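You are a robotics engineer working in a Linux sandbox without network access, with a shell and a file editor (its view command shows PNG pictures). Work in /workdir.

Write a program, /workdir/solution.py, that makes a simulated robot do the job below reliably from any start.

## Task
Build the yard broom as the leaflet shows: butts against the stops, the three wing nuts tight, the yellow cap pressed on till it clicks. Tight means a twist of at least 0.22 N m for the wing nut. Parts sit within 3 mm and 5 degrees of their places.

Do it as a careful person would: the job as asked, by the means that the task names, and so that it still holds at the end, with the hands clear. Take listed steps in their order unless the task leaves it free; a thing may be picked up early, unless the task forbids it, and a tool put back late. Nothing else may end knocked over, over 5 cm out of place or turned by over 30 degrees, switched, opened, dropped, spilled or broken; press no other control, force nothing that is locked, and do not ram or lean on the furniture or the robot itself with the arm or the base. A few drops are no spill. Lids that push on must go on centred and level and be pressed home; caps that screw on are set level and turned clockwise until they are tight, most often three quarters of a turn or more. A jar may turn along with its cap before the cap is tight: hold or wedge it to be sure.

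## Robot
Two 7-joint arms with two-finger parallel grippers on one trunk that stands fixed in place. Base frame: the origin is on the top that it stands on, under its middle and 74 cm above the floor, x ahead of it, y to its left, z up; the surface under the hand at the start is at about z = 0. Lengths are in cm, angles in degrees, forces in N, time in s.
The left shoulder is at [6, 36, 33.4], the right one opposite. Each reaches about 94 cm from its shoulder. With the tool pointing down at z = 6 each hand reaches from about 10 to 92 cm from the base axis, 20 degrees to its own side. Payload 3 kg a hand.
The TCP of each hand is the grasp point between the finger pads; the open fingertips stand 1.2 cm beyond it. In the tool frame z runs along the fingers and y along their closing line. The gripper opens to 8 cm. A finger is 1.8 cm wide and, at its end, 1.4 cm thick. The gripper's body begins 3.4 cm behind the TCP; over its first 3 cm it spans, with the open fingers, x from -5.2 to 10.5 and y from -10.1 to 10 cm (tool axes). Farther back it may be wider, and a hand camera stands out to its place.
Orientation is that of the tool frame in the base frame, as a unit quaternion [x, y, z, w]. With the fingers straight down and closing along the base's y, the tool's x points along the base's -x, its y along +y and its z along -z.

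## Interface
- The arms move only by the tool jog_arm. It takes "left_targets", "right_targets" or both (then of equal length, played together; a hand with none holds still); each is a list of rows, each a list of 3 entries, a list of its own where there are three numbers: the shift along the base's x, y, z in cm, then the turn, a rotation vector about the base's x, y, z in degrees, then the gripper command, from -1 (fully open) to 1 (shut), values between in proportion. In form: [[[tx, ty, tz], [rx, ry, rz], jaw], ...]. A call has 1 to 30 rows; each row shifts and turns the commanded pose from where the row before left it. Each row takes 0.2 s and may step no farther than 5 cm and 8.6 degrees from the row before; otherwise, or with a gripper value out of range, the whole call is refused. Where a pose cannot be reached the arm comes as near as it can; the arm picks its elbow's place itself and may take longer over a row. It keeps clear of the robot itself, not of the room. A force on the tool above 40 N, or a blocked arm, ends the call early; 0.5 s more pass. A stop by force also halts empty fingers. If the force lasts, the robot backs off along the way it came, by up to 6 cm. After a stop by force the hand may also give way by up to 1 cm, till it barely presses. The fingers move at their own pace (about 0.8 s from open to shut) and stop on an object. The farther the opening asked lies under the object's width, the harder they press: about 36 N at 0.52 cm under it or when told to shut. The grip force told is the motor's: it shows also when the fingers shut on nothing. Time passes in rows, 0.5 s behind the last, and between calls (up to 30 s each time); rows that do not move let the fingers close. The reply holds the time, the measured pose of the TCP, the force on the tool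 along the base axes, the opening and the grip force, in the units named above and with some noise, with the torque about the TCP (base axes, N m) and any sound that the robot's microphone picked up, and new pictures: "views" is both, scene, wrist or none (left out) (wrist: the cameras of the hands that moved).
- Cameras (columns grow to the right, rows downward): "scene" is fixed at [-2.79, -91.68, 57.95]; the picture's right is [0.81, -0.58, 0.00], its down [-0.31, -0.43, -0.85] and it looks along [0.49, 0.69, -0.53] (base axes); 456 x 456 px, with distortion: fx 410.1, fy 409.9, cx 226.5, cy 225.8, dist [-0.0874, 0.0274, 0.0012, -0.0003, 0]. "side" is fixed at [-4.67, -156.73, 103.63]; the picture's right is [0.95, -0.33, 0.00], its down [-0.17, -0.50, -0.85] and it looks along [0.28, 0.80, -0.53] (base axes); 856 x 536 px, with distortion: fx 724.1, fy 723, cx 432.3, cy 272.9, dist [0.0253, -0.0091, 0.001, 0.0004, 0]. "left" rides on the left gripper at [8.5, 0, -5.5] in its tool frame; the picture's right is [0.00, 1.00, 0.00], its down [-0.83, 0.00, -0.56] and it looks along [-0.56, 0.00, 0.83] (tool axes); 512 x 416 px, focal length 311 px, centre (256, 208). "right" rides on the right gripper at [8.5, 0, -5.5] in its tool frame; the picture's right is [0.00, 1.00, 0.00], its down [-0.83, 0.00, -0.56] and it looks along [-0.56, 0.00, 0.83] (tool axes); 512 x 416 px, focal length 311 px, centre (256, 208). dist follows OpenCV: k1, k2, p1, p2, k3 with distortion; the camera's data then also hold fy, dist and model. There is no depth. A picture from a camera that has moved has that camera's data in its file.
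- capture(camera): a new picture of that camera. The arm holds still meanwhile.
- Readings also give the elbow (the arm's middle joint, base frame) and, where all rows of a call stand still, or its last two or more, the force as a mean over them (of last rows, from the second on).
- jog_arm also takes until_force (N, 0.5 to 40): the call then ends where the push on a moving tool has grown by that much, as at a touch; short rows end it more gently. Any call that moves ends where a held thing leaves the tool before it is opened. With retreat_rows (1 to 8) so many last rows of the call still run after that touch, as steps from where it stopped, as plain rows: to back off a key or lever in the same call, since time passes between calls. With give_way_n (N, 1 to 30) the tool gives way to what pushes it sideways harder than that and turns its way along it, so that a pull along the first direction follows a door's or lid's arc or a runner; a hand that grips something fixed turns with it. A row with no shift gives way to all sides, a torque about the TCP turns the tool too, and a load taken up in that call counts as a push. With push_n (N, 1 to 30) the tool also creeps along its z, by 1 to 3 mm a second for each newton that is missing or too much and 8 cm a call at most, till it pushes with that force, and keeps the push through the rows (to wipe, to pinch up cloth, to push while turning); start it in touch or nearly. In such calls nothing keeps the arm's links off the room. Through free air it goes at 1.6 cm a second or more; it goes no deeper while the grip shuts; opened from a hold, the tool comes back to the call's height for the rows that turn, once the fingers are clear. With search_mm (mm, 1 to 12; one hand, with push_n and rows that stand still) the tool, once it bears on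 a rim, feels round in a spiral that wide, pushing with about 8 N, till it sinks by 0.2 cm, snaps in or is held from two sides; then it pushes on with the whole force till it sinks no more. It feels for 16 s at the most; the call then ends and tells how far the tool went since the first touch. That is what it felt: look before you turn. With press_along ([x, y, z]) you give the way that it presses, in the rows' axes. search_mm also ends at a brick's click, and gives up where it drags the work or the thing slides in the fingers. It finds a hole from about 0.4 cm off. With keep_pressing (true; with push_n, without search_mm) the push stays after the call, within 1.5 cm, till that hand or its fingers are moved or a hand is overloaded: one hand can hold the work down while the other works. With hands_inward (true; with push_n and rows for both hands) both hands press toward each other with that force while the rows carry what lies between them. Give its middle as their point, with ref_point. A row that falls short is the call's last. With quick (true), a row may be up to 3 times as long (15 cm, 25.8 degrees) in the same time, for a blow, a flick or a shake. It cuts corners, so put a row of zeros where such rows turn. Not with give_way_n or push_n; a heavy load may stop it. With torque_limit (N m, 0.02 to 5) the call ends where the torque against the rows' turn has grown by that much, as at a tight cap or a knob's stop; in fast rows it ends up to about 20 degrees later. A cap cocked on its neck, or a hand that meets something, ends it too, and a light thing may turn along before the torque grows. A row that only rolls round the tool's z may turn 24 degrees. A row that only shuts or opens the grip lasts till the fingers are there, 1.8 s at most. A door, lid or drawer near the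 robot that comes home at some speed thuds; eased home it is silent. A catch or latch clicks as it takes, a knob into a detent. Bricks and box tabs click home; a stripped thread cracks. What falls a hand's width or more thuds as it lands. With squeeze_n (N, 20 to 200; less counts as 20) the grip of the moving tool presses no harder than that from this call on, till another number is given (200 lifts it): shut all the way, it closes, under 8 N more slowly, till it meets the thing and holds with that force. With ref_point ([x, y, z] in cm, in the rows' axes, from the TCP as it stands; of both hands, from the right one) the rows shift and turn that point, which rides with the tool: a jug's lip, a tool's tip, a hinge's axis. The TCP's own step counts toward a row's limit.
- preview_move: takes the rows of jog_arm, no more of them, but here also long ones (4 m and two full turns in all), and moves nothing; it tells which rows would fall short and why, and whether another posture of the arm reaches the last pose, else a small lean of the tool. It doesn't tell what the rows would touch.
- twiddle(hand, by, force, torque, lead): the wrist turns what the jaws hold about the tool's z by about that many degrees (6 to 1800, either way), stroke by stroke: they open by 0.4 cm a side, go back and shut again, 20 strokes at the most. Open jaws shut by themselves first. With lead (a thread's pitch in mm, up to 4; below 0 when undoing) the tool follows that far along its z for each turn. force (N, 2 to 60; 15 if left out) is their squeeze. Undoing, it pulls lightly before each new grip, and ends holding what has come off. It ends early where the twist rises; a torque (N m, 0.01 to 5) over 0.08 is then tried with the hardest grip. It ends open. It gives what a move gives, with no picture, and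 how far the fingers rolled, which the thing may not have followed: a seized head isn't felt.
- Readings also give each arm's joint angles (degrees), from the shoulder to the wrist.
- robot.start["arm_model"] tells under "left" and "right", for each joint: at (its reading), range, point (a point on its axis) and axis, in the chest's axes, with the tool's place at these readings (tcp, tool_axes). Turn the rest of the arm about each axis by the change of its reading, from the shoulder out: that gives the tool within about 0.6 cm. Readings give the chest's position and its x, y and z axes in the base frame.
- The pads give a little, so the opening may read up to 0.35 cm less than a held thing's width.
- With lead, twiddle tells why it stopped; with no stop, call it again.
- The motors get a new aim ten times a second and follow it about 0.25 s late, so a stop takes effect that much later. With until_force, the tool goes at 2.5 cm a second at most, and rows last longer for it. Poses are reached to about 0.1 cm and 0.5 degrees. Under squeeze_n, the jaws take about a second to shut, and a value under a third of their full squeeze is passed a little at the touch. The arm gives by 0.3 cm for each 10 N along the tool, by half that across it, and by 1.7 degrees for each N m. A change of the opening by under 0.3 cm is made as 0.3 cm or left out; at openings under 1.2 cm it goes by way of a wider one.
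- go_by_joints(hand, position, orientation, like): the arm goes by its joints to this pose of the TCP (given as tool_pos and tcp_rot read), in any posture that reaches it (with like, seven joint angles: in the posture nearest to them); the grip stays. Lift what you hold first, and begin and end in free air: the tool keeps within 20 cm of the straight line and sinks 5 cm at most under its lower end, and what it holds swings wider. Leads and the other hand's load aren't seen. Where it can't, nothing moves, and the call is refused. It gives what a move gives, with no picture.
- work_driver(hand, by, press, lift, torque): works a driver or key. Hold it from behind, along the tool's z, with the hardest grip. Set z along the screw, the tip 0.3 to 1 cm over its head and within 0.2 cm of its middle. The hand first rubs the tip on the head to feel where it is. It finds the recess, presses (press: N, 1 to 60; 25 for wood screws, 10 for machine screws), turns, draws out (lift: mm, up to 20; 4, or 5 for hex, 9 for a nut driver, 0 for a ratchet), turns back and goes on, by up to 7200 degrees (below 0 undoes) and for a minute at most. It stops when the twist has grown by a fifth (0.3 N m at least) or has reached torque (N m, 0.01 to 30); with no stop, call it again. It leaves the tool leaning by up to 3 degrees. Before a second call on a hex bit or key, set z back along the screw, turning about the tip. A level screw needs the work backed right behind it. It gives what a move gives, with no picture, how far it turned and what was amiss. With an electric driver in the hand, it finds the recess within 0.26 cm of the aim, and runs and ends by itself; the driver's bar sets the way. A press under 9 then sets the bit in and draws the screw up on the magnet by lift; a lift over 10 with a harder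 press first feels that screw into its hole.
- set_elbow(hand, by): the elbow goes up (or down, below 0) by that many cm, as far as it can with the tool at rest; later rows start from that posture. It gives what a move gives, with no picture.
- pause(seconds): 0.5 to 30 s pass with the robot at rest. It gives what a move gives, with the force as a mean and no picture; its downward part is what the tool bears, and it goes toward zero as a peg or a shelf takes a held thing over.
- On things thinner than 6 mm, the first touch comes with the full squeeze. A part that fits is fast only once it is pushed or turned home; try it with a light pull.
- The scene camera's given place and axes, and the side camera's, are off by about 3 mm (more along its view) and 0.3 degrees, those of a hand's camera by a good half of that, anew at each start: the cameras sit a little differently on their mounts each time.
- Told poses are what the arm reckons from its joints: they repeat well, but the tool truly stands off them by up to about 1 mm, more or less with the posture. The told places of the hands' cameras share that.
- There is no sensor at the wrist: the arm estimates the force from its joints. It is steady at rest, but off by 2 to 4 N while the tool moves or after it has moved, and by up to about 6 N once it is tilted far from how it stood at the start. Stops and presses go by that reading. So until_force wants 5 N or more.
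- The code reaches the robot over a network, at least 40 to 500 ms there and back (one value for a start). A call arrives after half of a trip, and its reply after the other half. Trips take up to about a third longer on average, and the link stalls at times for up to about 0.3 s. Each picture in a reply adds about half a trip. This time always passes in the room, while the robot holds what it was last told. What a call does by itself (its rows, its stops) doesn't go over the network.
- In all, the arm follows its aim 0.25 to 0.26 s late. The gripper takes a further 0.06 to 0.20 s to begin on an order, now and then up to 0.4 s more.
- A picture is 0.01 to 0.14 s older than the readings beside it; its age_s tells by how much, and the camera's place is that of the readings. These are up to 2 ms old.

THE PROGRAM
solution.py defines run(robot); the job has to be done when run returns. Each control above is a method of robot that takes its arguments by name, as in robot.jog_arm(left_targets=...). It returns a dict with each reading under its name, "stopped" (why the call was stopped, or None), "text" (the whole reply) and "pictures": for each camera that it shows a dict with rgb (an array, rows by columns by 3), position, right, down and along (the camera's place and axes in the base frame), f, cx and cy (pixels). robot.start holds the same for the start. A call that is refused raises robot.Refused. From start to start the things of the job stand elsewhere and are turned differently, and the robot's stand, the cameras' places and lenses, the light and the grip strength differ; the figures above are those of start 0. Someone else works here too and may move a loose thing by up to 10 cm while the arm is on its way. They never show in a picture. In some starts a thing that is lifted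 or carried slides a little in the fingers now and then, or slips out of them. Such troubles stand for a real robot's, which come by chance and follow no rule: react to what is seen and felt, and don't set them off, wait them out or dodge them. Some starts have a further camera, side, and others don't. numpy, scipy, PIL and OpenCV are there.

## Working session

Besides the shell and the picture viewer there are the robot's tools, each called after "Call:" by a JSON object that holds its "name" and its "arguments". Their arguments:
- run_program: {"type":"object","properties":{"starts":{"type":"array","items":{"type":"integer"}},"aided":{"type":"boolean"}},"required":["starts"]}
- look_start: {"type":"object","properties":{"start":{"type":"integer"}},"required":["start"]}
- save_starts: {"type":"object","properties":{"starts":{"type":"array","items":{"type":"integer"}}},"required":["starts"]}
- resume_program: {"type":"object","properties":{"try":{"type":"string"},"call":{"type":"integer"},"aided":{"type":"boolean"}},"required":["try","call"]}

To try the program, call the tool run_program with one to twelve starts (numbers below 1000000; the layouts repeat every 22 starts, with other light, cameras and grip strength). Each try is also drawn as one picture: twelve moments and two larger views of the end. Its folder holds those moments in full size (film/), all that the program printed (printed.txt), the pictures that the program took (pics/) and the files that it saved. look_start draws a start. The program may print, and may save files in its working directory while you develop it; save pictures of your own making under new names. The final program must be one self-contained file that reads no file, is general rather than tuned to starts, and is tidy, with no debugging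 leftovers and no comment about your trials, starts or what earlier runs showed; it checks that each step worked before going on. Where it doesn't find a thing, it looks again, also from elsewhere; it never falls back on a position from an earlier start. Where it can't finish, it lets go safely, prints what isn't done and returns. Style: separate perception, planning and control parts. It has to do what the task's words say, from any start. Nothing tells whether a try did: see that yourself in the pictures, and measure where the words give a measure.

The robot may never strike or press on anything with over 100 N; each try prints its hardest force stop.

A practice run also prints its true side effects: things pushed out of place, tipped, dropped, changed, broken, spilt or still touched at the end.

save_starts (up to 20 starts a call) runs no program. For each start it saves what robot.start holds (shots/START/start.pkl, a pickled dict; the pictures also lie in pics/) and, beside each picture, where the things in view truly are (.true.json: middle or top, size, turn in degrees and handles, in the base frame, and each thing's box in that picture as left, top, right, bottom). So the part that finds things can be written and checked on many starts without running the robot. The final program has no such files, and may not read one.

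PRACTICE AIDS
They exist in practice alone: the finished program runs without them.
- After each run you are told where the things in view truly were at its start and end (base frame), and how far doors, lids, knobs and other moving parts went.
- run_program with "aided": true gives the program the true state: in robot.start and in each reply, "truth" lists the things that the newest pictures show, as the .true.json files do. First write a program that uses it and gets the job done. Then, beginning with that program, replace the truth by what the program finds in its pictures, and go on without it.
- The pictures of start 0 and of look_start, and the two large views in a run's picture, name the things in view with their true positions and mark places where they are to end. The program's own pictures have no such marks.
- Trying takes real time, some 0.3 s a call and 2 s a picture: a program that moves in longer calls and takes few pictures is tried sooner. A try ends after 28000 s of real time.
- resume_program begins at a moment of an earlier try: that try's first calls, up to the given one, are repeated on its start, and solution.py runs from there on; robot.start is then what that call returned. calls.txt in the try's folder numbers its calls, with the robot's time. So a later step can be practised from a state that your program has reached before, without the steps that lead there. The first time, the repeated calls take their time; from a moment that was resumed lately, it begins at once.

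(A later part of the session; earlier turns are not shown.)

Call:
{"name": "run_program", "arguments": {"starts": [0,3,13,19]}}

```text
start 0: the program ran to its end; ended at 340 s after 238 calls; force stops 1, the hardest at 40 N; side effects: none; picture: runs/041_start0/film.png
truly, at the start (base frame, cm): grooved broom shell middle [31.6, 7.3, 2.4], turned 165.0 degrees; broom bundle middle [18.3, -41.6, 1.2], turned -89.0 degrees; broom bundle middle [25.6, -41.7, 1.2], turned -86.0 degrees; broom bundle middle [31.6, -39.5, 1.2], turned -90.0 degrees; broom bundle middle [36.2, -40.4, 1.2], turned -90.0 degrees; broom bundle middle [41.2, -41.0, 1.2], turned -90.0 degrees; broom bundle middle [46.0, -41.0, 1.2], turned -90.0 degrees; broom bundle middle [50.8, -41.0, 1.2], turned -90.0 degrees; broom bundle middle [56.5, -34.4, 1.2], turned -90.0 degrees; broom handle middle [38.5, -13.5, 1.2], turned -180.0 degrees; handle grip middle [45.6, -19.1, 5.5], turned -115.0 degrees; clamp bar middle [57.2, 4.3, 2.2], turned 3.0 degrees; broom head cover middle [64.5, 36.4, 1.1], turned 19.0 degrees; washer middle [51.0, 15.5, 1.8], turned 93.0 degrees; washer middle [51.3, 10.5, 1.8], turned 93.0 degrees; washer middle [51.6, 5.5, 1.8], turned 93.0 degrees
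truly, at the end (base frame, cm): grooved broom shell middle [31.6, 7.3, 2.4], turned 165.0 degrees; broom bundle middle [18.3, -41.6, 1.2], turned -89.0 degrees; broom bundle middle [25.6, -41.7, 1.2], turned -86.0 degrees; broom bundle middle [31.6, -39.5, 1.2], turned -90.0 degrees; broom bundle middle [36.2, -40.4, 1.2], turned -90.0 degrees; broom bundle middle [41.2, -41.0, 1.2], turned -90.0 degrees; broom bundle middle [46.0, -41.0, 1.2], turned -90.0 degrees; broom bundle middle [50.8, -41.0, 1.2], turned -90.0 degrees; broom bundle middle [56.5, -34.4, 1.2], turned -90.0 degrees; broom handle middle [14.9, -1.1, 1.2], turned -165.0 degrees; handle grip middle [45.6, -19.1, 5.5], turned -115.0 degrees; clamp bar middle [57.2, 4.3, 2.2], turned 3.0 degrees; broom head cover middle [64.5, 36.4, 1.1], turned 19.0 degrees; washer middle [51.0, 15.5, 1.8], turned 93.0 degrees; washer middle [51.3, 10.5, 1.8], turned 93.0 degrees; washer middle [51.6, 5.5, 1.8], turned 93.0 degrees
roll -1.9 (21.99,-13.42,1.21 y0.0 t0.0,0.0)
roll 90.0 (22.30,-15.56,1.20 y0.8 t0.0,0.0)
moved
roll 90.0 (21.71,-18.27,1.20 y106.1 t0.0,0.0)
roll -12.2 (18.79,-16.93,1.20 y105.0 t0.0,0.0)
roll 6.6 (19.28,-16.95,1.20 y105.2 t0.0,0.0)

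start 3: the program ran to its end; ended at 278 s after 133 calls; force stops 0; side effects: none; picture: runs/041_start3/film.png
truly, at the start (base frame, cm): grooved broom shell middle [26.3, 39.4, 2.4], turned -166.0 degrees; broom bundle middle [16.8, -5.7, 1.2], turned -91.0 degrees; broom bundle middle [25.8, -10.7, 1.2], turned -92.0 degrees; broom bundle middle [31.6, -11.0, 1.2], turned -90.0 degrees; broom bundle middle [36.4, -11.0, 1.2], turned -90.0 degrees; broom bundle middle [41.2, -11.0, 1.2], turned -90.0 degrees; broom bundle middle [46.0, -11.0, 1.2], turned -90.0 degrees; broom bundle middle [50.8, -11.0, 1.2], turned -90.0 degrees; broom bundle middle [56.6, -11.6, 1.2], turned -94.0 degrees; broom handle middle [27.1, 18.2, 1.2], turned 180.0 degrees; handle grip middle [63.1, -1.9, 5.5], turned -137.0 degrees; clamp bar middle [52.8, 38.0, 2.2], turned 8.0 degrees; broom head cover middle [55.3, 66.3, 1.1], turned 121.0 degrees; washer middle [45.7, 48.6, 1.8], turned 98.0 degrees; washer middle [46.4, 43.7, 1.8], turned 98.0 degrees; washer middle [47.0, 38.7, 1.8], turned 98.0 degrees
truly, at the end (base frame, cm): grooved broom shell middle [26.3, 39.4, 2.4], turned -166.0 degrees; broom bundle middle [16.8, -5.7, 1.2], turned -91.0 degrees; broom bundle middle [25.8, -10.7, 1.2], turned -92.0 degrees; broom bundle middle [31.6, -11.0, 1.2], turned -90.0 degrees; broom bundle middle [36.4, -11.0, 1.2], turned -90.0 degrees; broom bundle middle [41.2, -11.0, 1.2], turned -90.0 degrees; broom bundle middle [46.0, -11.0, 1.2], turned -90.0 degrees; broom bundle middle [50.8, -11.0, 1.2], turned -90.0 degrees; broom bundle middle [56.6, -11.6, 1.2], turned -94.0 degrees; broom handle middle [27.1, 18.3, 1.2], turned -90.0 degrees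; handle grip middle [63.1, -1.9, 5.5], turned -137.0 degrees; clamp bar middle [52.8, 38.0, 2.2], turned 8.0 degrees; broom head cover middle [55.3, 66.3, 1.1], turned 121.0 degrees; washer middle [45.7, 48.6, 1.8], turned 98.0 degrees; washer middle [46.4, 43.7, 1.8], turned 98.0 degrees; washer middle [47.0, 38.7, 1.8], turned 98.0 degrees
roll -0.8 (10.52,18.34,1.20 y-0.6 t0.0,0.0)
roll 90.0 (10.61,16.19,1.20 y1.0 t0.0,0.0)
roll 90.0 (10.63,15.88,1.20 y0.4 t0.0,0.0)
roll -9.7 (10.57,18.50,1.20 y-0.5 t0.0,0.0)
roll -9.3 (10.58,18.48,1.20 y-0.5 t0.0,0.0)
roll -5.6 (10.57,18.43,1.20 y-0.6 t0.0,0.0)

start 13: the program ran to its end; ended at 196 s after 78 calls; force stops 0; side effects: none; picture: runs/041_start13/film.png
truly, at the start (base frame, cm): grooved broom shell middle [24.4, 34.8, 2.4], turned 174.0 degrees; broom bundle middle [16.8, -7.8, 1.2], turned -90.0 degrees; broom bundle middle [25.8, -5.1, 1.2], turned -91.0 degrees; broom bundle middle [31.2, -12.7, 1.2], turned -90.0 degrees; broom bundle middle [36.4, -11.0, 1.2], turned -90.0 degrees; broom bundle middle [41.2, -11.0, 1.2], turned -90.0 degrees; broom bundle middle [46.0, -11.0, 1.2], turned -90.0 degrees; broom bundle middle [50.8, -11.0, 1.2], turned -90.0 degrees; broom bundle middle [60.5, -7.3, 1.2], turned -90.0 degrees; broom handle middle [35.1, 16.6, 1.2], turned -177.0 degrees; handle grip middle [37.0, 36.1, 5.5], turned 148.0 degrees; clamp bar middle [57.7, 37.2, 2.2], turned 9.0 degrees; broom head cover middle [51.0, 64.7, 1.1], turned 68.0 degrees; washer middle [50.4, 47.7, 1.8], turned 99.0 degrees; washer middle [51.2, 42.8, 1.8], turned 99.0 degrees; washer middle [51.9, 37.8, 1.8], turned 99.0 degrees
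truly, at the end (base frame, cm): grooved broom shell middle [24.4, 34.8, 2.4], turned 174.0 degrees; broom bundle middle [16.8, -7.8, 1.2], turned -90.0 degrees; broom bundle middle [25.8, -5.2, 1.2], turned -91.0 degrees; broom bundle middle [31.2, -12.7, 1.2], turned -90.0 degrees; broom bundle middle [36.4, -11.0, 1.2], turned -90.0 degrees; broom bundle middle [41.2, -11.0, 1.2], turned -90.0 degrees; broom bundle middle [46.0, -11.0, 1.2], turned -90.0 degrees; broom bundle middle [50.8, -11.0, 1.2], turned -90.0 degrees; broom bundle middle [60.5, -7.3, 1.2], turned -90.0 degrees; broom handle middle [35.3, 14.5, 1.2], turned 94.0 degrees; handle grip middle [37.0, 36.1, 5.5], turned 148.0 degrees; clamp bar middle [57.7, 37.2, 2.2], turned 9.0 degrees; broom head cover middle [51.0, 64.7, 1.1], turned 68.0 degrees; washer middle [50.4, 47.7, 1.8], turned 99.0 degrees; washer middle [51.2, 42.8, 1.8], turned 99.0 degrees; washer middle [51.9, 37.8, 1.8], turned 99.0 degrees
roll -1.0 (18.52,15.57,1.22 y3.3 t0.0,0.0)
FAILED eize
    self.reach_for(hand, thing, grasp)
    ~~~~~~~~~~~~~~^^^^^^^^^^^^^^^^^^^^
  File "solution.py", line 2249, in reach_for
    raise Trouble(f"the {thing.kind.name} does not lie as it did")
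<run_path>.Trouble: the handle does not lie as it did

start 19: the program ran to its end; ended at 253 s after 118 calls; force stops 0; side effects: none; picture: runs/041_start19/film.png
truly, at the start (base frame, cm): grooved broom shell middle [31.0, 40.8, 2.4], turned -103.0 degrees; broom bundle middle [13.9, -10.5, 1.2], turned -72.0 degrees; broom bundle middle [25.5, -9.9, 1.2], turned -89.0 degrees; broom bundle middle [31.6, -11.7, 1.2], turned -91.0 degrees; broom bundle middle [36.4, -11.0, 1.2], turned -90.0 degrees; broom bundle middle [41.0, -13.2, 1.2], turned -90.0 degrees; broom bundle middle [46.0, -11.0, 1.2], turned -90.0 degrees; broom bundle middle [50.8, -11.0, 1.2], turned -90.0 degrees; broom bundle middle [60.5, -7.8, 1.2], turned -93.0 degrees; broom handle middle [28.0, 19.5, 1.2], turned -170.0 degrees; handle grip middle [11.2, 11.7, 5.5], turned 39.0 degrees; clamp bar middle [55.9, 34.5, 2.2], turned 0.0 degrees; broom head cover middle [50.1, 64.4, 1.1], turned 179.0 degrees; washer middle [50.3, 46.0, 1.8], turned 90.0 degrees; washer middle [50.3, 41.0, 1.8], turned 90.0 degrees; washer middle [50.3, 36.0, 1.8], turned 90.0 degrees
truly, at the end (base frame, cm): grooved broom shell middle [31.0, 40.8, 2.4], turned -103.0 degrees; broom bundle middle [13.9, -10.5, 1.2], turned -72.0 degrees; broom bundle middle [25.5, -9.9, 1.2], turned -89.0 degrees; broom bundle middle [31.6, -11.7, 1.2], turned -91.0 degrees; broom bundle middle [36.4, -11.0, 1.2], turned -90.0 degrees; broom bundle middle [41.0, -13.2, 1.2], turned -90.0 degrees; broom bundle middle [46.0, -11.0, 1.2], turned -90.0 degrees; broom bundle middle [50.8, -11.0, 1.2], turned -90.0 degrees; broom bundle middle [60.5, -7.8, 1.2], turned -93.0 degrees; broom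 handle middle [28.0, 19.4, 1.2], turned 100.0 degrees; handle grip middle [11.2, 11.7, 5.5], turned 39.0 degrees; clamp bar middle [55.9, 34.5, 2.2], turned 0.0 degrees; broom head cover middle [50.1, 64.4, 1.1], turned 179.0 degrees; washer middle [50.3, 46.0, 1.8], turned 90.0 degrees; washer middle [50.3, 41.0, 1.8], turned 90.0 degrees; washer middle [50.3, 36.0, 1.8], turned 90.0 degrees
roll -3.0 (11.61,16.57,1.20 y10.2 t0.0,0.0)
roll 90.0 (12.11,14.54,1.20 y10.6 t0.0,0.0)
roll 90.0 (12.12,14.33,1.20 y10.5 t0.0,0.0)
roll -10.4 (11.60,16.86,1.20 y9.5 t0.0,0.0)
roll -8.4 (11.56,16.81,1.20 y9.6 t0.0,0.0)
roll 2.9 (11.64,16.50,1.20 y9.5 t0.0,0.0)
```

```bash
cd /workdir; grep -n "push_n" -B3 -A2 runs/041_start3/log.txt | cut -c1-170; grep -n "^found\|^refit\|gauged" runs/041_start3/log.txt runs/041_start13/log.txt| cut -c1-170;  grep -n "40 N" -B6 runs/041_start0/log.txt | head -12 | cut -c1-250
```

```text
179-  #63 147.8 R2 [25.52 18.51  6.59] [89.   0.2  0.2] F[ 0.3 -0.3  0.4] Mz0.06 w0.0 e-1   
180-  #64 150.1 R11 [25.48 18.66  3.6 ] [89.2  0.1  0.1] F[-0.8 -0.1  1. ] Mz0.07 w0.0 e-1 {'until_force': 8.0} stopped in row 9 (right hand): the force on the tool chang
181-  #65 151.5 R7 [25.48 18.66  3.6 ] [89.2 -0.   0.2] F[-0.5 -0.3  0. ] Mz0.05 w0.0 e-1 {'until_force': 8.0} stopped in row 4 (right hand): the force on the tool change
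182:  #66 155.0 R15 [25.54 16.66  3.82] [89.4  0.4  0.2] F[-0.5  1.3  9. ] Mz0.09 w0.0 e-1 {'push_n': 6}  
183-  #67 156.4 R4 [25.5  16.45 10.51] [89.4 -0.   0. ] F[-0.2  0.2 -1.6] Mz0.03 w0.0 e-1   
184-  #69 159.2 R6 [28.6  22.05 27.92] [ 89.4 -19.6   0.1] F[0.  0.3 0.2] Mz0.0 w8.0 e-1   
--
193-  #78 176.3 R2 [25.65 16.74  6.61] [-89.1   0.1  -0.2] F[ 0.4 -0.4 -0.1] Mz-0.01 w0.0 e-4   
194-  #79 178.6 R11 [25.54 16.82  3.6 ] [-89.1   0.1  -0.2] F[0.2 0.5 0.8] Mz0.05 w0.0 e-4 {'until_force': 8.0} stopped in row 9 (right hand): the force on the tool chang
195-  #80 180.0 R7 [25.58 16.83  3.59] [-89.1   0.1  -0.2] F[-1.5 -0.3  0.7] Mz0.04 w0.0 e-4 {'until_force': 8.0} stopped in row 5 (right hand): the force on the tool cha
196:  #81 183.6 R15 [25.69 15.2   3.8 ] [-89.   -0.2  -0.2] F[0.7 2.5 6.8] Mz-0.06 w0.0 e-4 {'push_n': 6}  
197-  #82 184.9 R4 [25.68 15.05 10.54] [-89.   -0.   -0.2] F[-0.3 -0.6 -0.5] Mz0.01 w0.0 e-4   
198-  #84 187.7 R6 [26.54  8.99 27.87] [-109.5  -20.    -0.2] F[ 0.2  0.4 -1. ] Mz-0.31 w8.0 e3   
--
207-  #93 204.4 R2 [23.16 15.39  6.63] [90.2 -0.2 -0.1] F[-0.2  0.6  0.1] Mz0.05 w0.0 e-2   
208-  #94 206.6 R11 [23.07 15.41  3.61] [90.2 -0.3  0. ] F[-0.8  0.2 -0.6] Mz-0.11 w0.0 e-2 {'until_force': 8.0} stopped in row 8 (right hand): the force on the tool chan
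209-  #95 208.0 R7 [23.12 15.41  3.6 ] [90.2 -0.3  0. ] F[-0.3 -0.7  0.4] Mz0.01 w0.0 e-2 {'until_force': 8.0} stopped in row 4 (right hand): the force on the tool change
210:  #96 211.5 R15 [23.17 17.71  3.85] [90.2 -0.2  0. ] F[ 0.2 -0.6  5.6] Mz-0.04 w0.0 e-2 {'push_n': 6}  
211-  #97 212.9 R4 [23.13 17.65 10.5 ] [90.2 -0.3  0. ] F[-0.3  0.  -1.6] Mz-0.03 w0.0 e-2   
212-  #99 215.7 R7 [28.52 24.3  27.99] [ 90.2 -19.8  -0.2] F[0.2 0.2 0.2] Mz0.08 w8.0 e-2   
--
220-  #107 228.1 R5 [23.17 18.32  6.58] [89.4 -0.   0. ] F[0.5 0.  0.2] Mz-0.02 w0.0 e-2   
221-  #108 230.3 R11 [23.18 18.38  3.64] [89.4 -0.   0. ] F[ 0.2 -0.3  0.5] Mz0.03 w0.0 e-3 {'until_force': 8.0} stopped in row 9 (right hand): the force on the tool chan
222-  #109 231.9 R7 [23.11 18.37  3.6 ] [89.4 -0.   0. ] F[1.1 0.5 0.4] Mz0.02 w0.0 e-3 {'until_force': 8.0} stopped in row 5 (right hand): the force on the tool changed 
223:  #110 235.5 R15 [23.16 18.08  3.64] [89.5  0.3  0. ] F[0.5 1.7 6.7] Mz0.01 w0.0 e-3 {'push_n': 6}  
224-  #111 236.9 R4 [23.11 17.85 10.3 ] [89.4  0.3  0. ] F[-0.8  0.2 -1.1] Mz-0.01 w0.0 e-2   
225-  #113 239.8 R7 [28.66 23.95 27.95] [ 89.5 -20.1   0.2] F[-0.2  0.8  0.3] Mz0.21 w8.0 e-2   
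--
234-  #122 256.7 R2 [23.12 18.38  6.65] [-90.6   0.   -0.2] F[-0.2 -0.3 -0.5] Mz-0.09 w0.0 e-4   
235-  #123 258.9 R11 [23.09 18.44  3.65] [-90.6  -0.1  -0.1] F[-0.5  0.5  1.1] Mz0.02 w0.0 e-4 {'until_force': 8.0} stopped in row 8 (right hand): the force on the tool c
236-  #124 260.4 R7 [23.09 18.43  3.61] [-90.6  -0.3  -0. ] F[0.1 0.2 0.4] Mz-0.05 w0.0 e-4 {'until_force': 8.0} stopped in row 5 (right hand): the force on the tool chan
237:  #125 264.0 R15 [23.1  18.03  3.65] [-90.6  -0.    0. ] F[-1.1  1.3  6. ] Mz0.09 w0.0 e-4 {'push_n': 6}  
238-  #126 265.3 R4 [23.14 17.9  10.37] [-90.6  -0.    0. ] F[ 0.4  0.8 -0.9] Mz-0.17 w0.0 e-4   
239-  #128 267.8 R6 [26.37 12.14 27.9 ] [-110.8  -19.9   -0. ] F[ 0.9  0.5 -0.4] Mz-0.14 w8.0 e2   
runs/041_start3/log.txt:176:refit handle (10.46,18.31,1.21 y-0.3 t0.0,0.0) -> (10.60,18.34,1.20 y-0.6 t0.0,0.0) 0.84 1.0
runs/041_start3/log.txt:186:found handle (10.58,15.99,1.20 y1.0 t0.0,0.0)
runs/041_start3/log.txt:189:refit handle (10.58,15.99,1.20 y1.0 t0.0,0.0) -> (10.61,16.19,1.20 y1.0 t0.0,0.0) 0.79 1.0
runs/041_start3/log.txt:200:found handle (10.66,16.09,1.20 y0.3 t0.0,0.0)
runs/041_start3/log.txt:205:refit handle (10.66,16.09,1.20 y0.3 t0.0,0.0) -> (10.63,15.88,1.20 y0.4 t0.0,0.0) 0.7 1.0
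runs/041_start3/log.txt:214:found handle (10.62,18.53,1.20 y-0.5 t0.0,0.0)
runs/041_start3/log.txt:217:refit handle (10.62,18.53,1.20 y-0.5 t0.0,0.0) -> (10.62,18.49,1.20 y-0.5 t0.0,0.0) 0.8 1.0
runs/041_start3/log.txt:227:found handle (10.65,18.52,1.20 y-0.6 t0.0,0.0)
runs/041_start3/log.txt:230:refit handle (10.65,18.52,1.20 y-0.6 t0.0,0.0) -> (10.64,18.48,1.20 y-0.5 t0.0,0.0) 0.84 1.0
runs/041_start3/log.txt:241:found handle (10.67,18.55,1.20 y-0.6 t0.0,0.0)
runs/041_start3/log.txt:245:refit handle (10.67,18.55,1.20 y-0.6 t0.0,0.0) -> (10.63,18.43,1.20 y-0.6 t0.0,0.0) 0.82 1.0
runs/041_start13/log.txt:168:refit handle (18.51,15.56,1.22 y3.3 t0.0,0.0) -> (18.56,15.57,1.22 y3.3 t0.0,0.0) 0.7 1.0
runs/041_start13/log.txt:180:found handle (22.61,13.56,1.20 y3.7 t0.0,0.0)
runs/041_start13/log.txt:187:gauged (22.61,13.56,1.20 y3.7 t0.0,0.0) -> (20.93,13.42,1.13 y3.9 t0.2,-0.0) 0.74
runs/041_start13/log.txt:193:refit handle (20.93,13.42,1.13 y3.9 t0.2,-0.0) -> (19.08,13.44,1.13 y3.4 t0.2,-0.0) 0.83 0.75
302-  #195 283.7 L3 [16.42 -8.41  8.82] [120.1  -0.1  -0.1] F[0.5 0.6 2. ] Mz0.17 w0.0 e1   
303-  #196 284.9 L3 [15.89 -6.67  9.4 ] [142.4  -0.3   0. ] F[-0.8 -1.1  1.1] Mz0.17 w0.0 e0   
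304-  #197 286.0 L3 [15.33 -4.86  9.94] [164.6   0.3   0. ] F[ 0.2 -1.   1.7] Mz0.06 w0.0 e-0   
305-  #198 287.2 L3 [14.99 -3.19 10.35] [-172.3    0.1   -0.2] F[1.  1.4 1.5] Mz0.1 w0.0 e-0   
306-  #199 288.1 L2 [14.7  -2.58 10.61] [-165.2    0.1   -0.2] F[ 0.5 -0.2  0.5] Mz0.18 w0.0 e-0   
307-  #200 289.1 L2 [14.74 -2.52  6.61] [-165.3   -0.2    0.1] F[1.9 0.1 1.6] Mz0.22 w0.0 e-1   
308:  #201 291.1 L11 [14.79 -2.49  3.64] [-165.3   -0.3    0.2] F[-0.2 -0.5  1.3] Mz0.04 w0.0 e-1 {'until_force': 8.0} stopped in row 8 (left hand): the force on the tool passed its limit at 40 N (the readings are from after the stop); the commanded 
309:  #202 292.2 L8 [14.78 -2.5   3.62] [-165.3   -0.3    0.2] F[ 0.5 -0.9  0.8] Mz0.01 w0.0 e-1 {'until_force': 8.0} stopped in row 3 (left hand): the force on the tool changed by as much as was asked; the commanded pose now lies on the row's line, 
310:  #203 295.7 L15 [15.16 -2.41  3.68] [-165.3   -0.2    0.3] F[-1.5 -1.1  7.4] Mz0.09 w0.0 e-1 {'push_n': 6}  {'stops so far': '1, the hardest at 40 N'}
311:  #204 297.1 L4 [15.17 -2.35 10.53] [-165.3   -0.3    0.2] F[1.3 0.4 2.7] Mz0.15 w0.0 e-0   {'stops so far': '1, the hardest at 40 N'}
312:  #206 298.4 L3 [17.88  1.   10.5 ] [-150.3   -0.2    0.2] F[-0.1 -0.6  0.3] Mz0.21 w0.0 e-0   {'stops so far': '1, the hardest at 40 N'}
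313:  #207 299.5 L3 [21.89  5.9  10.57] [-127.5    0.1    0.1] F[ 0.7 -1.4  1.5] Mz0.05 w0.0 e0   {'stops so far': '1, the hardest at 40 N'}
```

```bash
cd /workdir && ls && wc -l src/*.py && cat src/p70*.py
```

```text
build.py
dev
montage.py
pics
runs
shots
solution.py
src
start0
t1.py
tmp
truths.py
    95 src/p00_head.py
   212 src/p10_shapes.py
   239 src/p20_view.py
   404 src/p30_find.py
   973 src/p40_plan.py
   159 src/p50_control.py
   310 src/p60_handle.py
   486 src/p70_job.py
  2878 total


# ======================================================================================
# The job
# ======================================================================================

# Half turns that bring a started nut near its washer, and the twist (N m) that it is tightened with.
RUN_DOWN, TWIST = 9, 0.45
# The pushes that are tried in turn on a part that is not yet home.
PRESSES = (22, 30, 38)


class Job(Handler):
    """The steps of the leaflet."""

    def __init__(self, robot):
        super().__init__(robot)
        self.butts_home = self.tight = self.finished = False

    def take_stock(self):
        """Find the fixtures and all the parts."""
        shop, views = self.shop, []
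        left, right = (hand.tool.p[1] for hand in self.hands)
        for shift in (0, -5, 4):
            views += self.survey(survey_tour(left, right, shift))
            trays, leaflets, bundles = find_trays(views), find_leaflets(views), find_bundles(views)
            if trays and leaflets and len(bundles) > 4:
                break
        else:
            raise Trouble("the work place is not to be recognised")
        shop.furnish(trays[0], leaflets[0], find_wall(views, trays[0].p[1] + 35),
                     np.median([pose(BUNDLE_LENGTH * EX)[1] for pose in bundles]))
        shop.parts += [Thing(WASHER, trays[0] @ Pose(rest)) for rest in WASHERS_ON_TRAY]
        for kind, count, _ in sorted(STEPS, key=lambda step: step[0] is NUT):
            for pose in itertools.islice(self.sightings(kind, views, []), count - len(shop.all(kind))):
                shop.parts.append(Thing(kind, pose))
            while len(shop.all(kind)) < count:
                shop.parts.append(Thing(kind, self.search(kind, trays[0].p)))
        for t in shop.parts + shop.fixtures: log('stock', t.kind.name, fp(t.pose))
        dump_shop(shop)
        shop.choose_site()

    def place_shell(self, way):
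        self.transfer(way)
        shell = way.thing
        off = self.shop.site.inv() @ shell.pose
        if np.linalg.norm(off.p) > 1.0 or abs(off.yaw) > 3.0:
            raise Trouble("the shell is not where the broom is to be built")
        shell.seat = way.seat
        self.shop.set_site(shell.pose)

    def butt_gaps(self, hand=None):
        """How far each bundle in the shell is from its stop. One that two looks miss in its groove counts as lost."""
        astray, gaps = self.shop.fitted(BUNDLE), {}
        for x, height in ((-2.5, 22), (-5, 19)):
            view = self.look_down(self.shop.site(x * EX), height, hand)
            self.sight_broom(view)
            gaps.update({bundle: butt_gap(bundle.pose, view) for bundle in astray})
            log('SEATS', [None if o is None else round(float(o), 2) for o in gaps.values()])
            astray = [bundle for bundle in astray if gaps[bundle] is None]
            if not astray:
                return list(gaps.values())
        for bundle in astray:
            bundle.lost = True
        raise Trouble("a bundle does not lie in its groove")

    def lay_bundle(self, way):
        """Drop a bundle into its groove, a little short of the stop; the fingers stay above its neighbours."""
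        hand = self.take(way)
        release = way.target @ Pose((0.5, 0, 0.95), turn(-3 * EY))
        self.bring(hand, raised(hand.placing(release), 5))
        self.check_load(hand)
        hand.move(raised(hand.placing(release), 1.5))
        hand.settle(raised(hand.placing(release), 1.5))
        hand.sink(hand.placing(release)[2], step=0.5)
        self.leave(hand, way, hand.width + 0.9)
        self.butts_home = False
        self.butt_gaps(hand)

    def leave(self, hand, way, opening):
        """Let a thing go in its seat."""
        hand.open(opening)
        way.thing.seat, way.thing.pose = way.seat, self.shop.site @ way.seat
        hand.withdraw()

    def close_gaps(self):
        """Slide the shell under the bundles till all the butts are against the stops."""
        shop, shell, hand = self.shop, self.shop.one(SHELL), None
        for _ in range(3):
            gap = max(self.butt_gaps(hand))
            if gap < 0.15:
                self.butts_home = True
                return
            picks = shop.picks(shell, shell.pose, without=[thing for thing in shop.parts if thing.seat])
            if not picks:
                break
            arm, grasp = min(picks, key=lambda pick: pick[1].cost)
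            hand = self.hand(arm)
            self.seize(hand, shell, grasp)
            start = hand.tool.p
            hand.feel(-(gap + 0.3) * shell.pose.R[:, 0], 15, 0.2)
            hand.open(grasp.opening)
            shop.set_site(shell.pose.shifted((hand.tool.p - start) * (1, 1, 0)))
            hand.withdraw()
        raise Trouble("the butts do not come up to the stops")

    def thread(self, way):
        """Put the bar, the handle or the cover on its studs."""
        shop, thing, seat, hand = self.shop, way.thing, way.seat, self.hand(way.arm)
        studs = {BAR.name: STUDS[:2], HANDLE.name: STUDS[2:], COVER.name: STUDS}[thing.kind.name]
        rise = STUD_TOP - lowest(moved(seat, balls(thing.kind.solids)))
        holes = seat.inv()(studs + (STUD_TOP - rise) * EZ)
        hand.opening = 8.0
        self.bring(hand, raised(way.arm.stance(way.target @ way.grasp.tool), rise + 4))
        self.sight_broom(hand.look())
        self.take(way)

        def over(height):
            return hand.placing((shop.site @ seat).shifted(height * EZ))

        self.bring(hand, over(rise + 2.0))
        self.check_load(hand)
        for _ in range(4):
            hand.move(over(rise + 0.5))
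            self.check_load(hand)
            hand.settle(over(rise + 0.35), 0.045, hand.held(holes))
            if not hand.sink(over(rise - 1.0)[2], step=0.15) and self.check_load(hand) < 1.5:
                break
            hand.move(raised(hand.stance, 2.0))
        else:
            raise Trouble(f"the {thing.kind.name} does not go on its studs")
        hand.sink(over(0)[2], step=0.2)
        log('seated', (shop.site.inv() @ thing.pose).p)
        self.leave(hand, way, hand.width + 1.0)
        if not self.refit(thing, hand.look()) or not lies_at(thing.kind, thing.pose, shop.site @ seat):
            thing.seat, thing.lost = None, True
            raise Trouble(f"the {thing.kind.name} does not sit on its studs")
        log('off', fp((shop.site @ seat).inv() @ thing.pose))
        thing.pose = shop.site @ seat

    def sight_stud(self, hand, seat, yaw):
        """Where a stud stands, as this hand sees it from straight above, and that view. Its washer marks it best."""
        shop = self.shop
        self.bring_to_any(hand, [backed(np.r_[shop.site(seat.p)[:2], STUD_TOP, yaw + spin, 0, 0], 6.0, -6.3)
                                 for spin in (0, -45, 45, -90, -135, -180)])
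        view = hand.look()
        self.sight_broom(view)
        ringed = all(np.linalg.norm(free.p - seat.p) > 1.0 for free in shop.free_seats(WASHER))
        point = shop.site(seat.p) if ringed else np.r_[shop.site(seat.p)[:2], STUD_TOP]
        fit = fit_from_above(ring_shape if ringed else stud_shape, point, view)
        log('stud', fit.pose.p - point, round(fit.share, 2), round(fit.ends, 2))
        return (fit.pose.p if fit.share > 0.55 else point)[:2], view

    def start_on_stud(self, way, yaw):
        """Take a washer or a nut, and slip it over the end of its stud."""
        hand, underside = self.take(way), way.thing.kind.solids[0].low[2]
        for attempt in range(4):
            spot, _ = self.sight_stud(hand, way.seat, yaw)

            def over(height):
                axes = turn(wrap(yaw - hand.stance[3]) * EZ) @ rests_level(0)(hand.load.pose).R
                return hand.placing(Pose((*spot, STUD_TOP - underside + height), axes))

            hand.move(raised(over(1.0), 2.0), over(1.0))
            self.check_load(hand)
            hand.settle(over(0.3), 0.04, [hand.held.p])
            hand.sink(over(-0.9)[2], 7.0, 0.1)
            if hand.tool.p[2] > over(-0.5)[2]:
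                hand.jog([hand.row()] * 2, push_n=5, **({"search_mm": 3} if attempt else {}))
            log('depth', hand.tool.p[2] - over(0)[2])
            if hand.tool.p[2] < over(-0.5)[2]:
                return hand
            hand.move(raised(hand.stance, 1.5))
        raise Trouble(f"the {way.thing.kind.name} does not go on its stud")

    def fit_washer(self, way):
        hand, washer = self.start_on_stud(way, way.arm.stance(way.target @ way.grasp.tool)[3]), way.thing
        self.leave(hand, way, way.grasp.opening)
        fit = fit_from_above(ring_shape, washer.pose.p, hand.look())
        log('ring', fit.pose.p - washer.pose.p, fit.share)
        if fit.share < 0.45 or np.linalg.norm(fit.pose.p - washer.pose.p) > 0.6:
            washer.lost = True
            raise Trouble("the washer does not lie on its stud")

    def grip_nut(self, hand, nut, stance):
        """Shut the fingers on the boss of a nut that is on its stud."""
        hand.move(stance)
        hand.settle(stance, 0.08)
        hand.shut()
        if not hand.grips(2 * BOSS_RADIUS):
            nut.lost = hand.width < 2 * BOSS_RADIUS
            raise Trouble("the fingers missed the wing nut on its stud")

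    def come_to_nut(self, hand, nut):
        """Look how a nut stands on its stud, and take it with room for a stroke; tell the stance for that."""
        middle, hand.opening = hand.arm.mid_yaw(nut.pose.p), WING_CLEARANCE
        spot, view = self.sight_stud(hand, nut.seat, middle + 45)
        yaw = middle + 60 + wrap(wing_yaw((*spot, nut.seat.p[2]), view) - middle - 60, 180)
        stance = np.r_[spot, nut.seat.p[2] + NUT_GRIP, yaw, 0, 0]
        self.travel(hand, raised(stance, LIFT + 1), [stance])
        self.grip_nut(hand, nut, stance)
        return stance

    def swing_back(self, hand, nut, stance):
        """Let the nut go, and take it again half a turn back."""
        hand.opening, hand.load = WING_CLEARANCE, None
        hand.jog([hand.row()] + [hand.row(spin=22.5 * EZ)] * 8)
        self.grip_nut(hand, nut, np.r_[stance[:3], hand.stance[3], 0, 0])

    def fit_nut(self, way):
        hand, nut = self.start_on_stud(way, way.arm.mid_yaw(way.target.p) + 90), way.thing
        nut.seat = way.seat
        log('nut starts at', nut.pose.p[2])
        self.run_down(hand, nut, np.r_[nut.pose.p[:2], nut.seat.p[2] + NUT_GRIP])

    def resume_nut(self, nut):
        hand = self.hand((self.shop.turners(nut.seat) or self.shop.team()[1:])[0])
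        self.run_down(hand, nut, self.come_to_nut(hand, nut))

    def run_down(self, hand, nut, stance):
        """Run the nut in the fingers down till just over its washer. Tight before the others are down, it would tip the cover."""
        while not nut.home:
            resists = hand.stroke(15, **({"torque_limit": 0.35} if nut.half_turns else {"push_n": 5}))
            nut.home, nut.half_turns = resists and nut.half_turns > 0 or nut.half_turns >= RUN_DOWN, nut.half_turns + 1
            if not nut.home:
                self.swing_back(hand, nut, stance)
        hand.open(WING_CLEARANCE)
        nut.pose = self.shop.site @ nut.seat
        hand.withdraw()

    def hold_broom(self, kind):
        """Take hold of the broom by its cover, its handle or its grip; tell the hand."""
        arm, grasp = self.shop.steadying(kind)
        self.seize(self.hand(arm), self.shop.one(kind), grasp)
        if kind is COVER:
            self.shop.set_site(rests_level(0)(self.shop.one(COVER).pose))
        self.together = True
        return self.hand(arm)

    def follow_holder(self, hand):
        """The hand that holds the head gives way to the pushes of this one, and the broom goes with it."""
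        holder = self.other(hand)
        before = holder.tool.p
        holder.read(hand.reply)
        self.shop.set_site(self.shop.site.shifted((holder.tool.p - before) * (1, 1, 0)))

    def straighten(self):
        """The handle has play in its channel: swing it into line with the head. Tell whether it is."""
        shop = self.shop
        for attempt in range(4):
            view = self.look_down(shop.site(9 * EX), 34)
            self.sight_broom(view)
            askew = handle_swing(shop.site, view)
            log('ASKEW', askew)
            shop.swing_handle(askew)
            if abs(askew) < 0.5 or attempt == 3:
                return abs(askew) < 0.5
            self.hold_broom(COVER)
            hand = self.hold_broom(GRIP if shop.fitted(GRIP) else HANDLE)
            arm = (hand.tool.p - shop.site(STUDS[2])) * (1, 1, 0)
            hand.push(np.cross(EZ, arm) * -np.radians(askew) * (1 + 0.25 * attempt), 15, 0.15)
            hand.jog([hand.row()] * 2)
            self.free_hands()

    def turn_tight(self, hand, nut):
        """Turn a nut till it resists; tell how far the hand turned for that."""
        stance = self.come_to_nut(hand, nut)
        for strokes in range(2 * RUN_DOWN):
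            if hand.stroke(7, torque_limit=TWIST):
                break
            self.swing_back(hand, nut, stance)
        else:
            raise Trouble("a wing nut does not grow tight")
        log('tight after', strokes, stance[3] - hand.stance[3], hand.moment, hand.width, fp(self.shop.site))
        turned = stance[3] - hand.stance[3] + 180 * strokes
        hand.open(WING_CLEARANCE)
        hand.withdraw()
        return turned

    def tighten(self):
        """Go round the nuts till none gives. The fingers of the other hand stand either side of the handle, lest the broom turn.

        The fingers slip round a tight nut by some 35 degrees, till they meet its wings.
        """
        shop = self.shop
        self.straighten()
        arm, grasp = shop.straddling()
        self.reach_for(self.hand(arm), shop.one(HANDLE), grasp)
        hand, self.together = self.other(self.hand(arm)), True
        nuts = sorted(shop.fitted(NUT), key=lambda nut: -nut.seat.p[0])
        for lap in range(5):
            if max([self.turn_tight(hand, nut) for nut in nuts]) < 70 and lap:
                self.tight = True
                return self.free_hands()
        raise Trouble("the wing nuts do not stay tight")

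    def sight_spigot(self, view):
        handle = self.shop.one(HANDLE)
        fit = fit_spigot(handle.pose, view)
        log('spigot', fp(handle.pose @ Pose(HANDLE_LENGTH * EX)), '->', fp(fit.pose @ Pose(HANDLE_LENGTH * EX)), round(fit.share, 2), round(fit.ends, 2), 'in head', fp(self.shop.site.inv() @ fit.pose))
        if fit.share > 0.5:
            self.shop.correct(handle, fit.pose)
        return fit.share > 0.5

    def before_spigot(self, hand, distance, height=0.0):
        """The stance that holds the load in line with the handle, its mouth this far from the handle's end."""
        handle = self.shop.one(HANDLE).pose
        axes = tool_pose((0, 0, 0), handle.yaw).R @ hand.held.R
        axes = swing(axes[:, 0], handle.R[:, 0]) @ axes
        return hand.placing(Pose(handle((HANDLE_LENGTH + distance) * EX) + height * EZ, axes))

    def line_up(self, hand):
        """Bring the mouth of the load just before the handle's end, after seeing both in one picture."""
        self.follow_holder(hand)
        for distance, height in ((1.2, 3.5), (2.2, 4.5), (1.2, 5.5)):
            hand.move(self.before_spigot(hand, distance, height))
            if self.sight_spigot(hand.look()):
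                break
        self.check_load(hand)
        hand.settle(self.before_spigot(hand, 0.6, 0.6), 0.06, [hand.held.p])
        hand.sink(self.before_spigot(hand, 0.6)[2])

    def push_on(self, way):
        """Push the grip or the cap onto the handle while the other hand holds the head."""
        thing, handle = way.thing, self.shop.one(HANDLE)
        hand = self.take(way)
        self.bring(hand, self.before_spigot(hand, 1.2, 4.0))
        self.together = True
        self.hold_broom(COVER)

        def depth():
            return HANDLE_LENGTH - handle.pose.inv()(thing.pose.p)[0]

        for _ in range(4):
            self.line_up(hand)
            inward, hand.clicked = -handle.pose.R[:, 0], False
            if hand.feel(1.5 * inward, 8.0, 0.1):
                log('blocked', depth(), hand.reply['text'][-300:]); hand.look()
            if depth() < 0.5:
                hand.jog([hand.row()] * 2, push_n=12, search_mm=3, press_along=inward.tolist())
                log('searched', depth(), hand.reply['text'][-400:]); hand.look()
            if depth() > 0.5:
                break
            hand.move(hand.stance + np.r_[-2.0 * inward, 0, 0, 0])
        else:
            raise Trouble(f"the {thing.kind.name} does not go on the handle")
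        thing.seat = way.seat
        length = HANDLE_LENGTH - along_handle(thing.kind)
        hand.feel((length + 0.2 - depth()) * inward, 10, 0.45)
        if thing.kind is GRIP:
            hand.push((length + 1.0 - depth()) * inward, 20, 0.15)
        log('pushed', length - depth(), hand.force, hand.reply.get('heard'))
        hand.open(way.grasp.opening)
        hand.withdraw()
        self.press_home(hand, thing)

    def way_to_go(self, hand, thing):
        """How far the grip or the cap is from home."""
        handle = self.shop.one(HANDLE)
        self.follow_holder(hand)
        view = self.look_down(handle.pose(30 * EX), 20, hand)
        left = grip_gap(handle.pose, view) if thing.kind is GRIP and self.sight_spigot(view) else -np.inf
        seat = handle.pose @ Pose(along_handle(thing.kind) * EX)
        if left < -0.5:
            fit = fit_on_handle(thing.kind.shape, seat, view)
            log('on handle', thing.kind.name, fp(seat.inv() @ fit.pose), round(fit.share, 2), round(fit.ends, 2))
            if fit.share < 0.4 or np.linalg.norm(seat.inv()(fit.pose.p)[1:]) > 0.7:
                thing.seat, thing.lost = None, True
                raise Trouble(f"the {thing.kind.name} is not on the handle")
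            left = seat.inv()(fit.pose.p)[0]
        log('to go', thing.kind.name, left)
        self.shop.correct(thing, seat @ Pose(left * EX))
        return left

    def press_home(self, hand, thing):
        """Press the grip till it is seen to be home, the cap till it clicks; ever harder, the other hand holding the head."""
        if not self.together:
            self.hold_broom(COVER)
        for force in (*PRESSES, None):
            left = self.way_to_go(hand, thing)
            if thing.kind is CAP and not (force or hand.clicked) and left < 0.5:
                print("The cap is pressed home as hard as can be, but no click was heard.")
                hand.clicked = True
            thing.home = left < 0.25 if thing.kind is GRIP else hand.clicked
            if thing.home:
                return self.free_hands()
            if force:
                (self.press_grip if thing.kind is GRIP else self.press_cap)(hand, thing, left, force)
        raise Trouble(f"the {thing.kind.name} does not go home")

    def press_grip(self, hand, grip, left, force):
        self.seize(hand, grip, grip_grasps(grip.pose)[0])
        hand.push(-(left + force / 15) * grip.pose.R[:, 0], force, 0.45)
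        hand.open(hand.width + 1.5)
        hand.withdraw()

    def press_cap(self, hand, cap, left, force):
        """The cap would slide in the fingers, so the shut fingers push on its loop. Both arms give under the push."""
        hand.opening, inward = 0.0, -cap.pose.R[:, 0] * (1, 1, 0)
        start = hand.arm.stance(tool_pose((*cap.pose((CAP_LENGTH + 1.5) * EX)[:2], FINGERTIP + 0.6), cap.pose.yaw))
        self.travel(hand, raised(start, LIFT + 1), [start])
        hand.settle(raised(start, LIFT), 0.1)
        if hand.sink(start[2], 8.0, 0.5):
            raise Trouble("the fingers met something behind the cap")
        hand.push((left + 0.7 + force / 14) * inward, force, 0.1)
        log('pressed', force, hand.tool.p - start[:3], hand.force, hand.reply.get('heard'))
        hand.move(start)
        hand.withdraw()

    def finish(self):
        if not self.straighten():
            print("The handle stays a little out of line with the head.")
        self.finished = True

    def advance(self):
        """Do the next thing that the job calls for."""
        shop = self.shop
        if not shop.site:
            return self.take_stock()
        if not shop.loose(BUNDLE) and not self.butts_home:
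            return self.close_gaps()
        for thing in self.started():
            return self.resume_nut(thing) if thing.kind is NUT else self.press_home(self.hand(shop.team()[0]), thing)
        if not shop.loose(NUT) and not self.tight:
            return self.tighten()
        if not shop.loose(CAP):
            return self.finish()
        way = shop.next_move()
        log('NEXT', way.thing.kind.name, way.arm.side, 'IN' if way.seat else 'aside' if way.grasp.opening else 'DRAG', way.arm.stance(way.thing.pose @ way.grasp.tool), way.arm.stance(way.target @ way.grasp.tool), fp(way.target))
        fit = {SHELL.name: self.place_shell, BUNDLE.name: self.lay_bundle, WASHER.name: self.fit_washer,
               NUT.name: self.fit_nut, GRIP.name: self.push_on, CAP.name: self.push_on}.get(way.thing.kind.name, self.thread)
        return fit(way) if way.seat else self.transfer(way)

    def recover(self):
        """Whatever went wrong may have jolted the bundles, so they are checked anew while they show."""
        super().recover()
        shop = self.shop
        if not shop.fitted(BAR) and shop.site and not shop.in_the_way(moved(shop.site, balls(HEAD_ROOM.solids)), 0.0):
            self.butts_home = False

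    def started(self):
        """The parts that are on the broom but have yet to be brought home."""
        return [thing for kind in (NUT, GRIP, CAP) for thing in self.shop.fitted(kind) if not thing.home]

    def progress(self):
        return sum(bool(thing.seat) + thing.home for thing in self.shop.parts) + bool(self.shop.site) + self.butts_home + self.tight

    def undone(self):
        """What remains to be done, in words."""
        counts = [(count - len(self.shop.fitted(kind)), kind.name) for kind, count, _ in STEPS]
        return ([f"{count} {name} to fit" for count, name in counts if count]
                + [f"a {thing.kind.name} to bring home" for thing in self.started()]
                + ["butts to bring to the stops"] * (not self.butts_home) + ["wing nuts to tighten"] * (not self.tight)
                + ["handle to set straight"] * (not self.finished))

    def work(self, until=lambda: False):
        """Go on till the job is done, setting things right after each trouble. Give up where nothing comes of that."""
        best, steps, troubles, troubled = 0, 0, 0, False
        while self.undone() and not until():
            try:
                if troubled:
                    self.recover()
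                troubled = False
                self.advance()
            except (Trouble, self.robot.Refused) as trouble:
                log('TROUBLE', trouble); traceback.print_exc(file=_log)
                troubled, troubles = True, troubles + 1
                if troubles >= MOST_TROUBLES:
                    raise Trouble(str(trouble))
            steps += 1
            if self.progress() > best:
                best, steps, troubles = self.progress(), 0, 0
                self.shop.refused.clear()
                checkpoint(self)
            elif steps > MOST_MOVES / 2:
                raise Trouble("moving things about leads nowhere")


def run(robot):
    job = Job(robot)
    try:
        job.work()
    except Trouble as trouble:
        print(f"Stopped: {trouble}.")
    job.stand_down()
    print(f"Not done: {', '.join(job.undone())}." if job.undone() else "The broom is built.")
```

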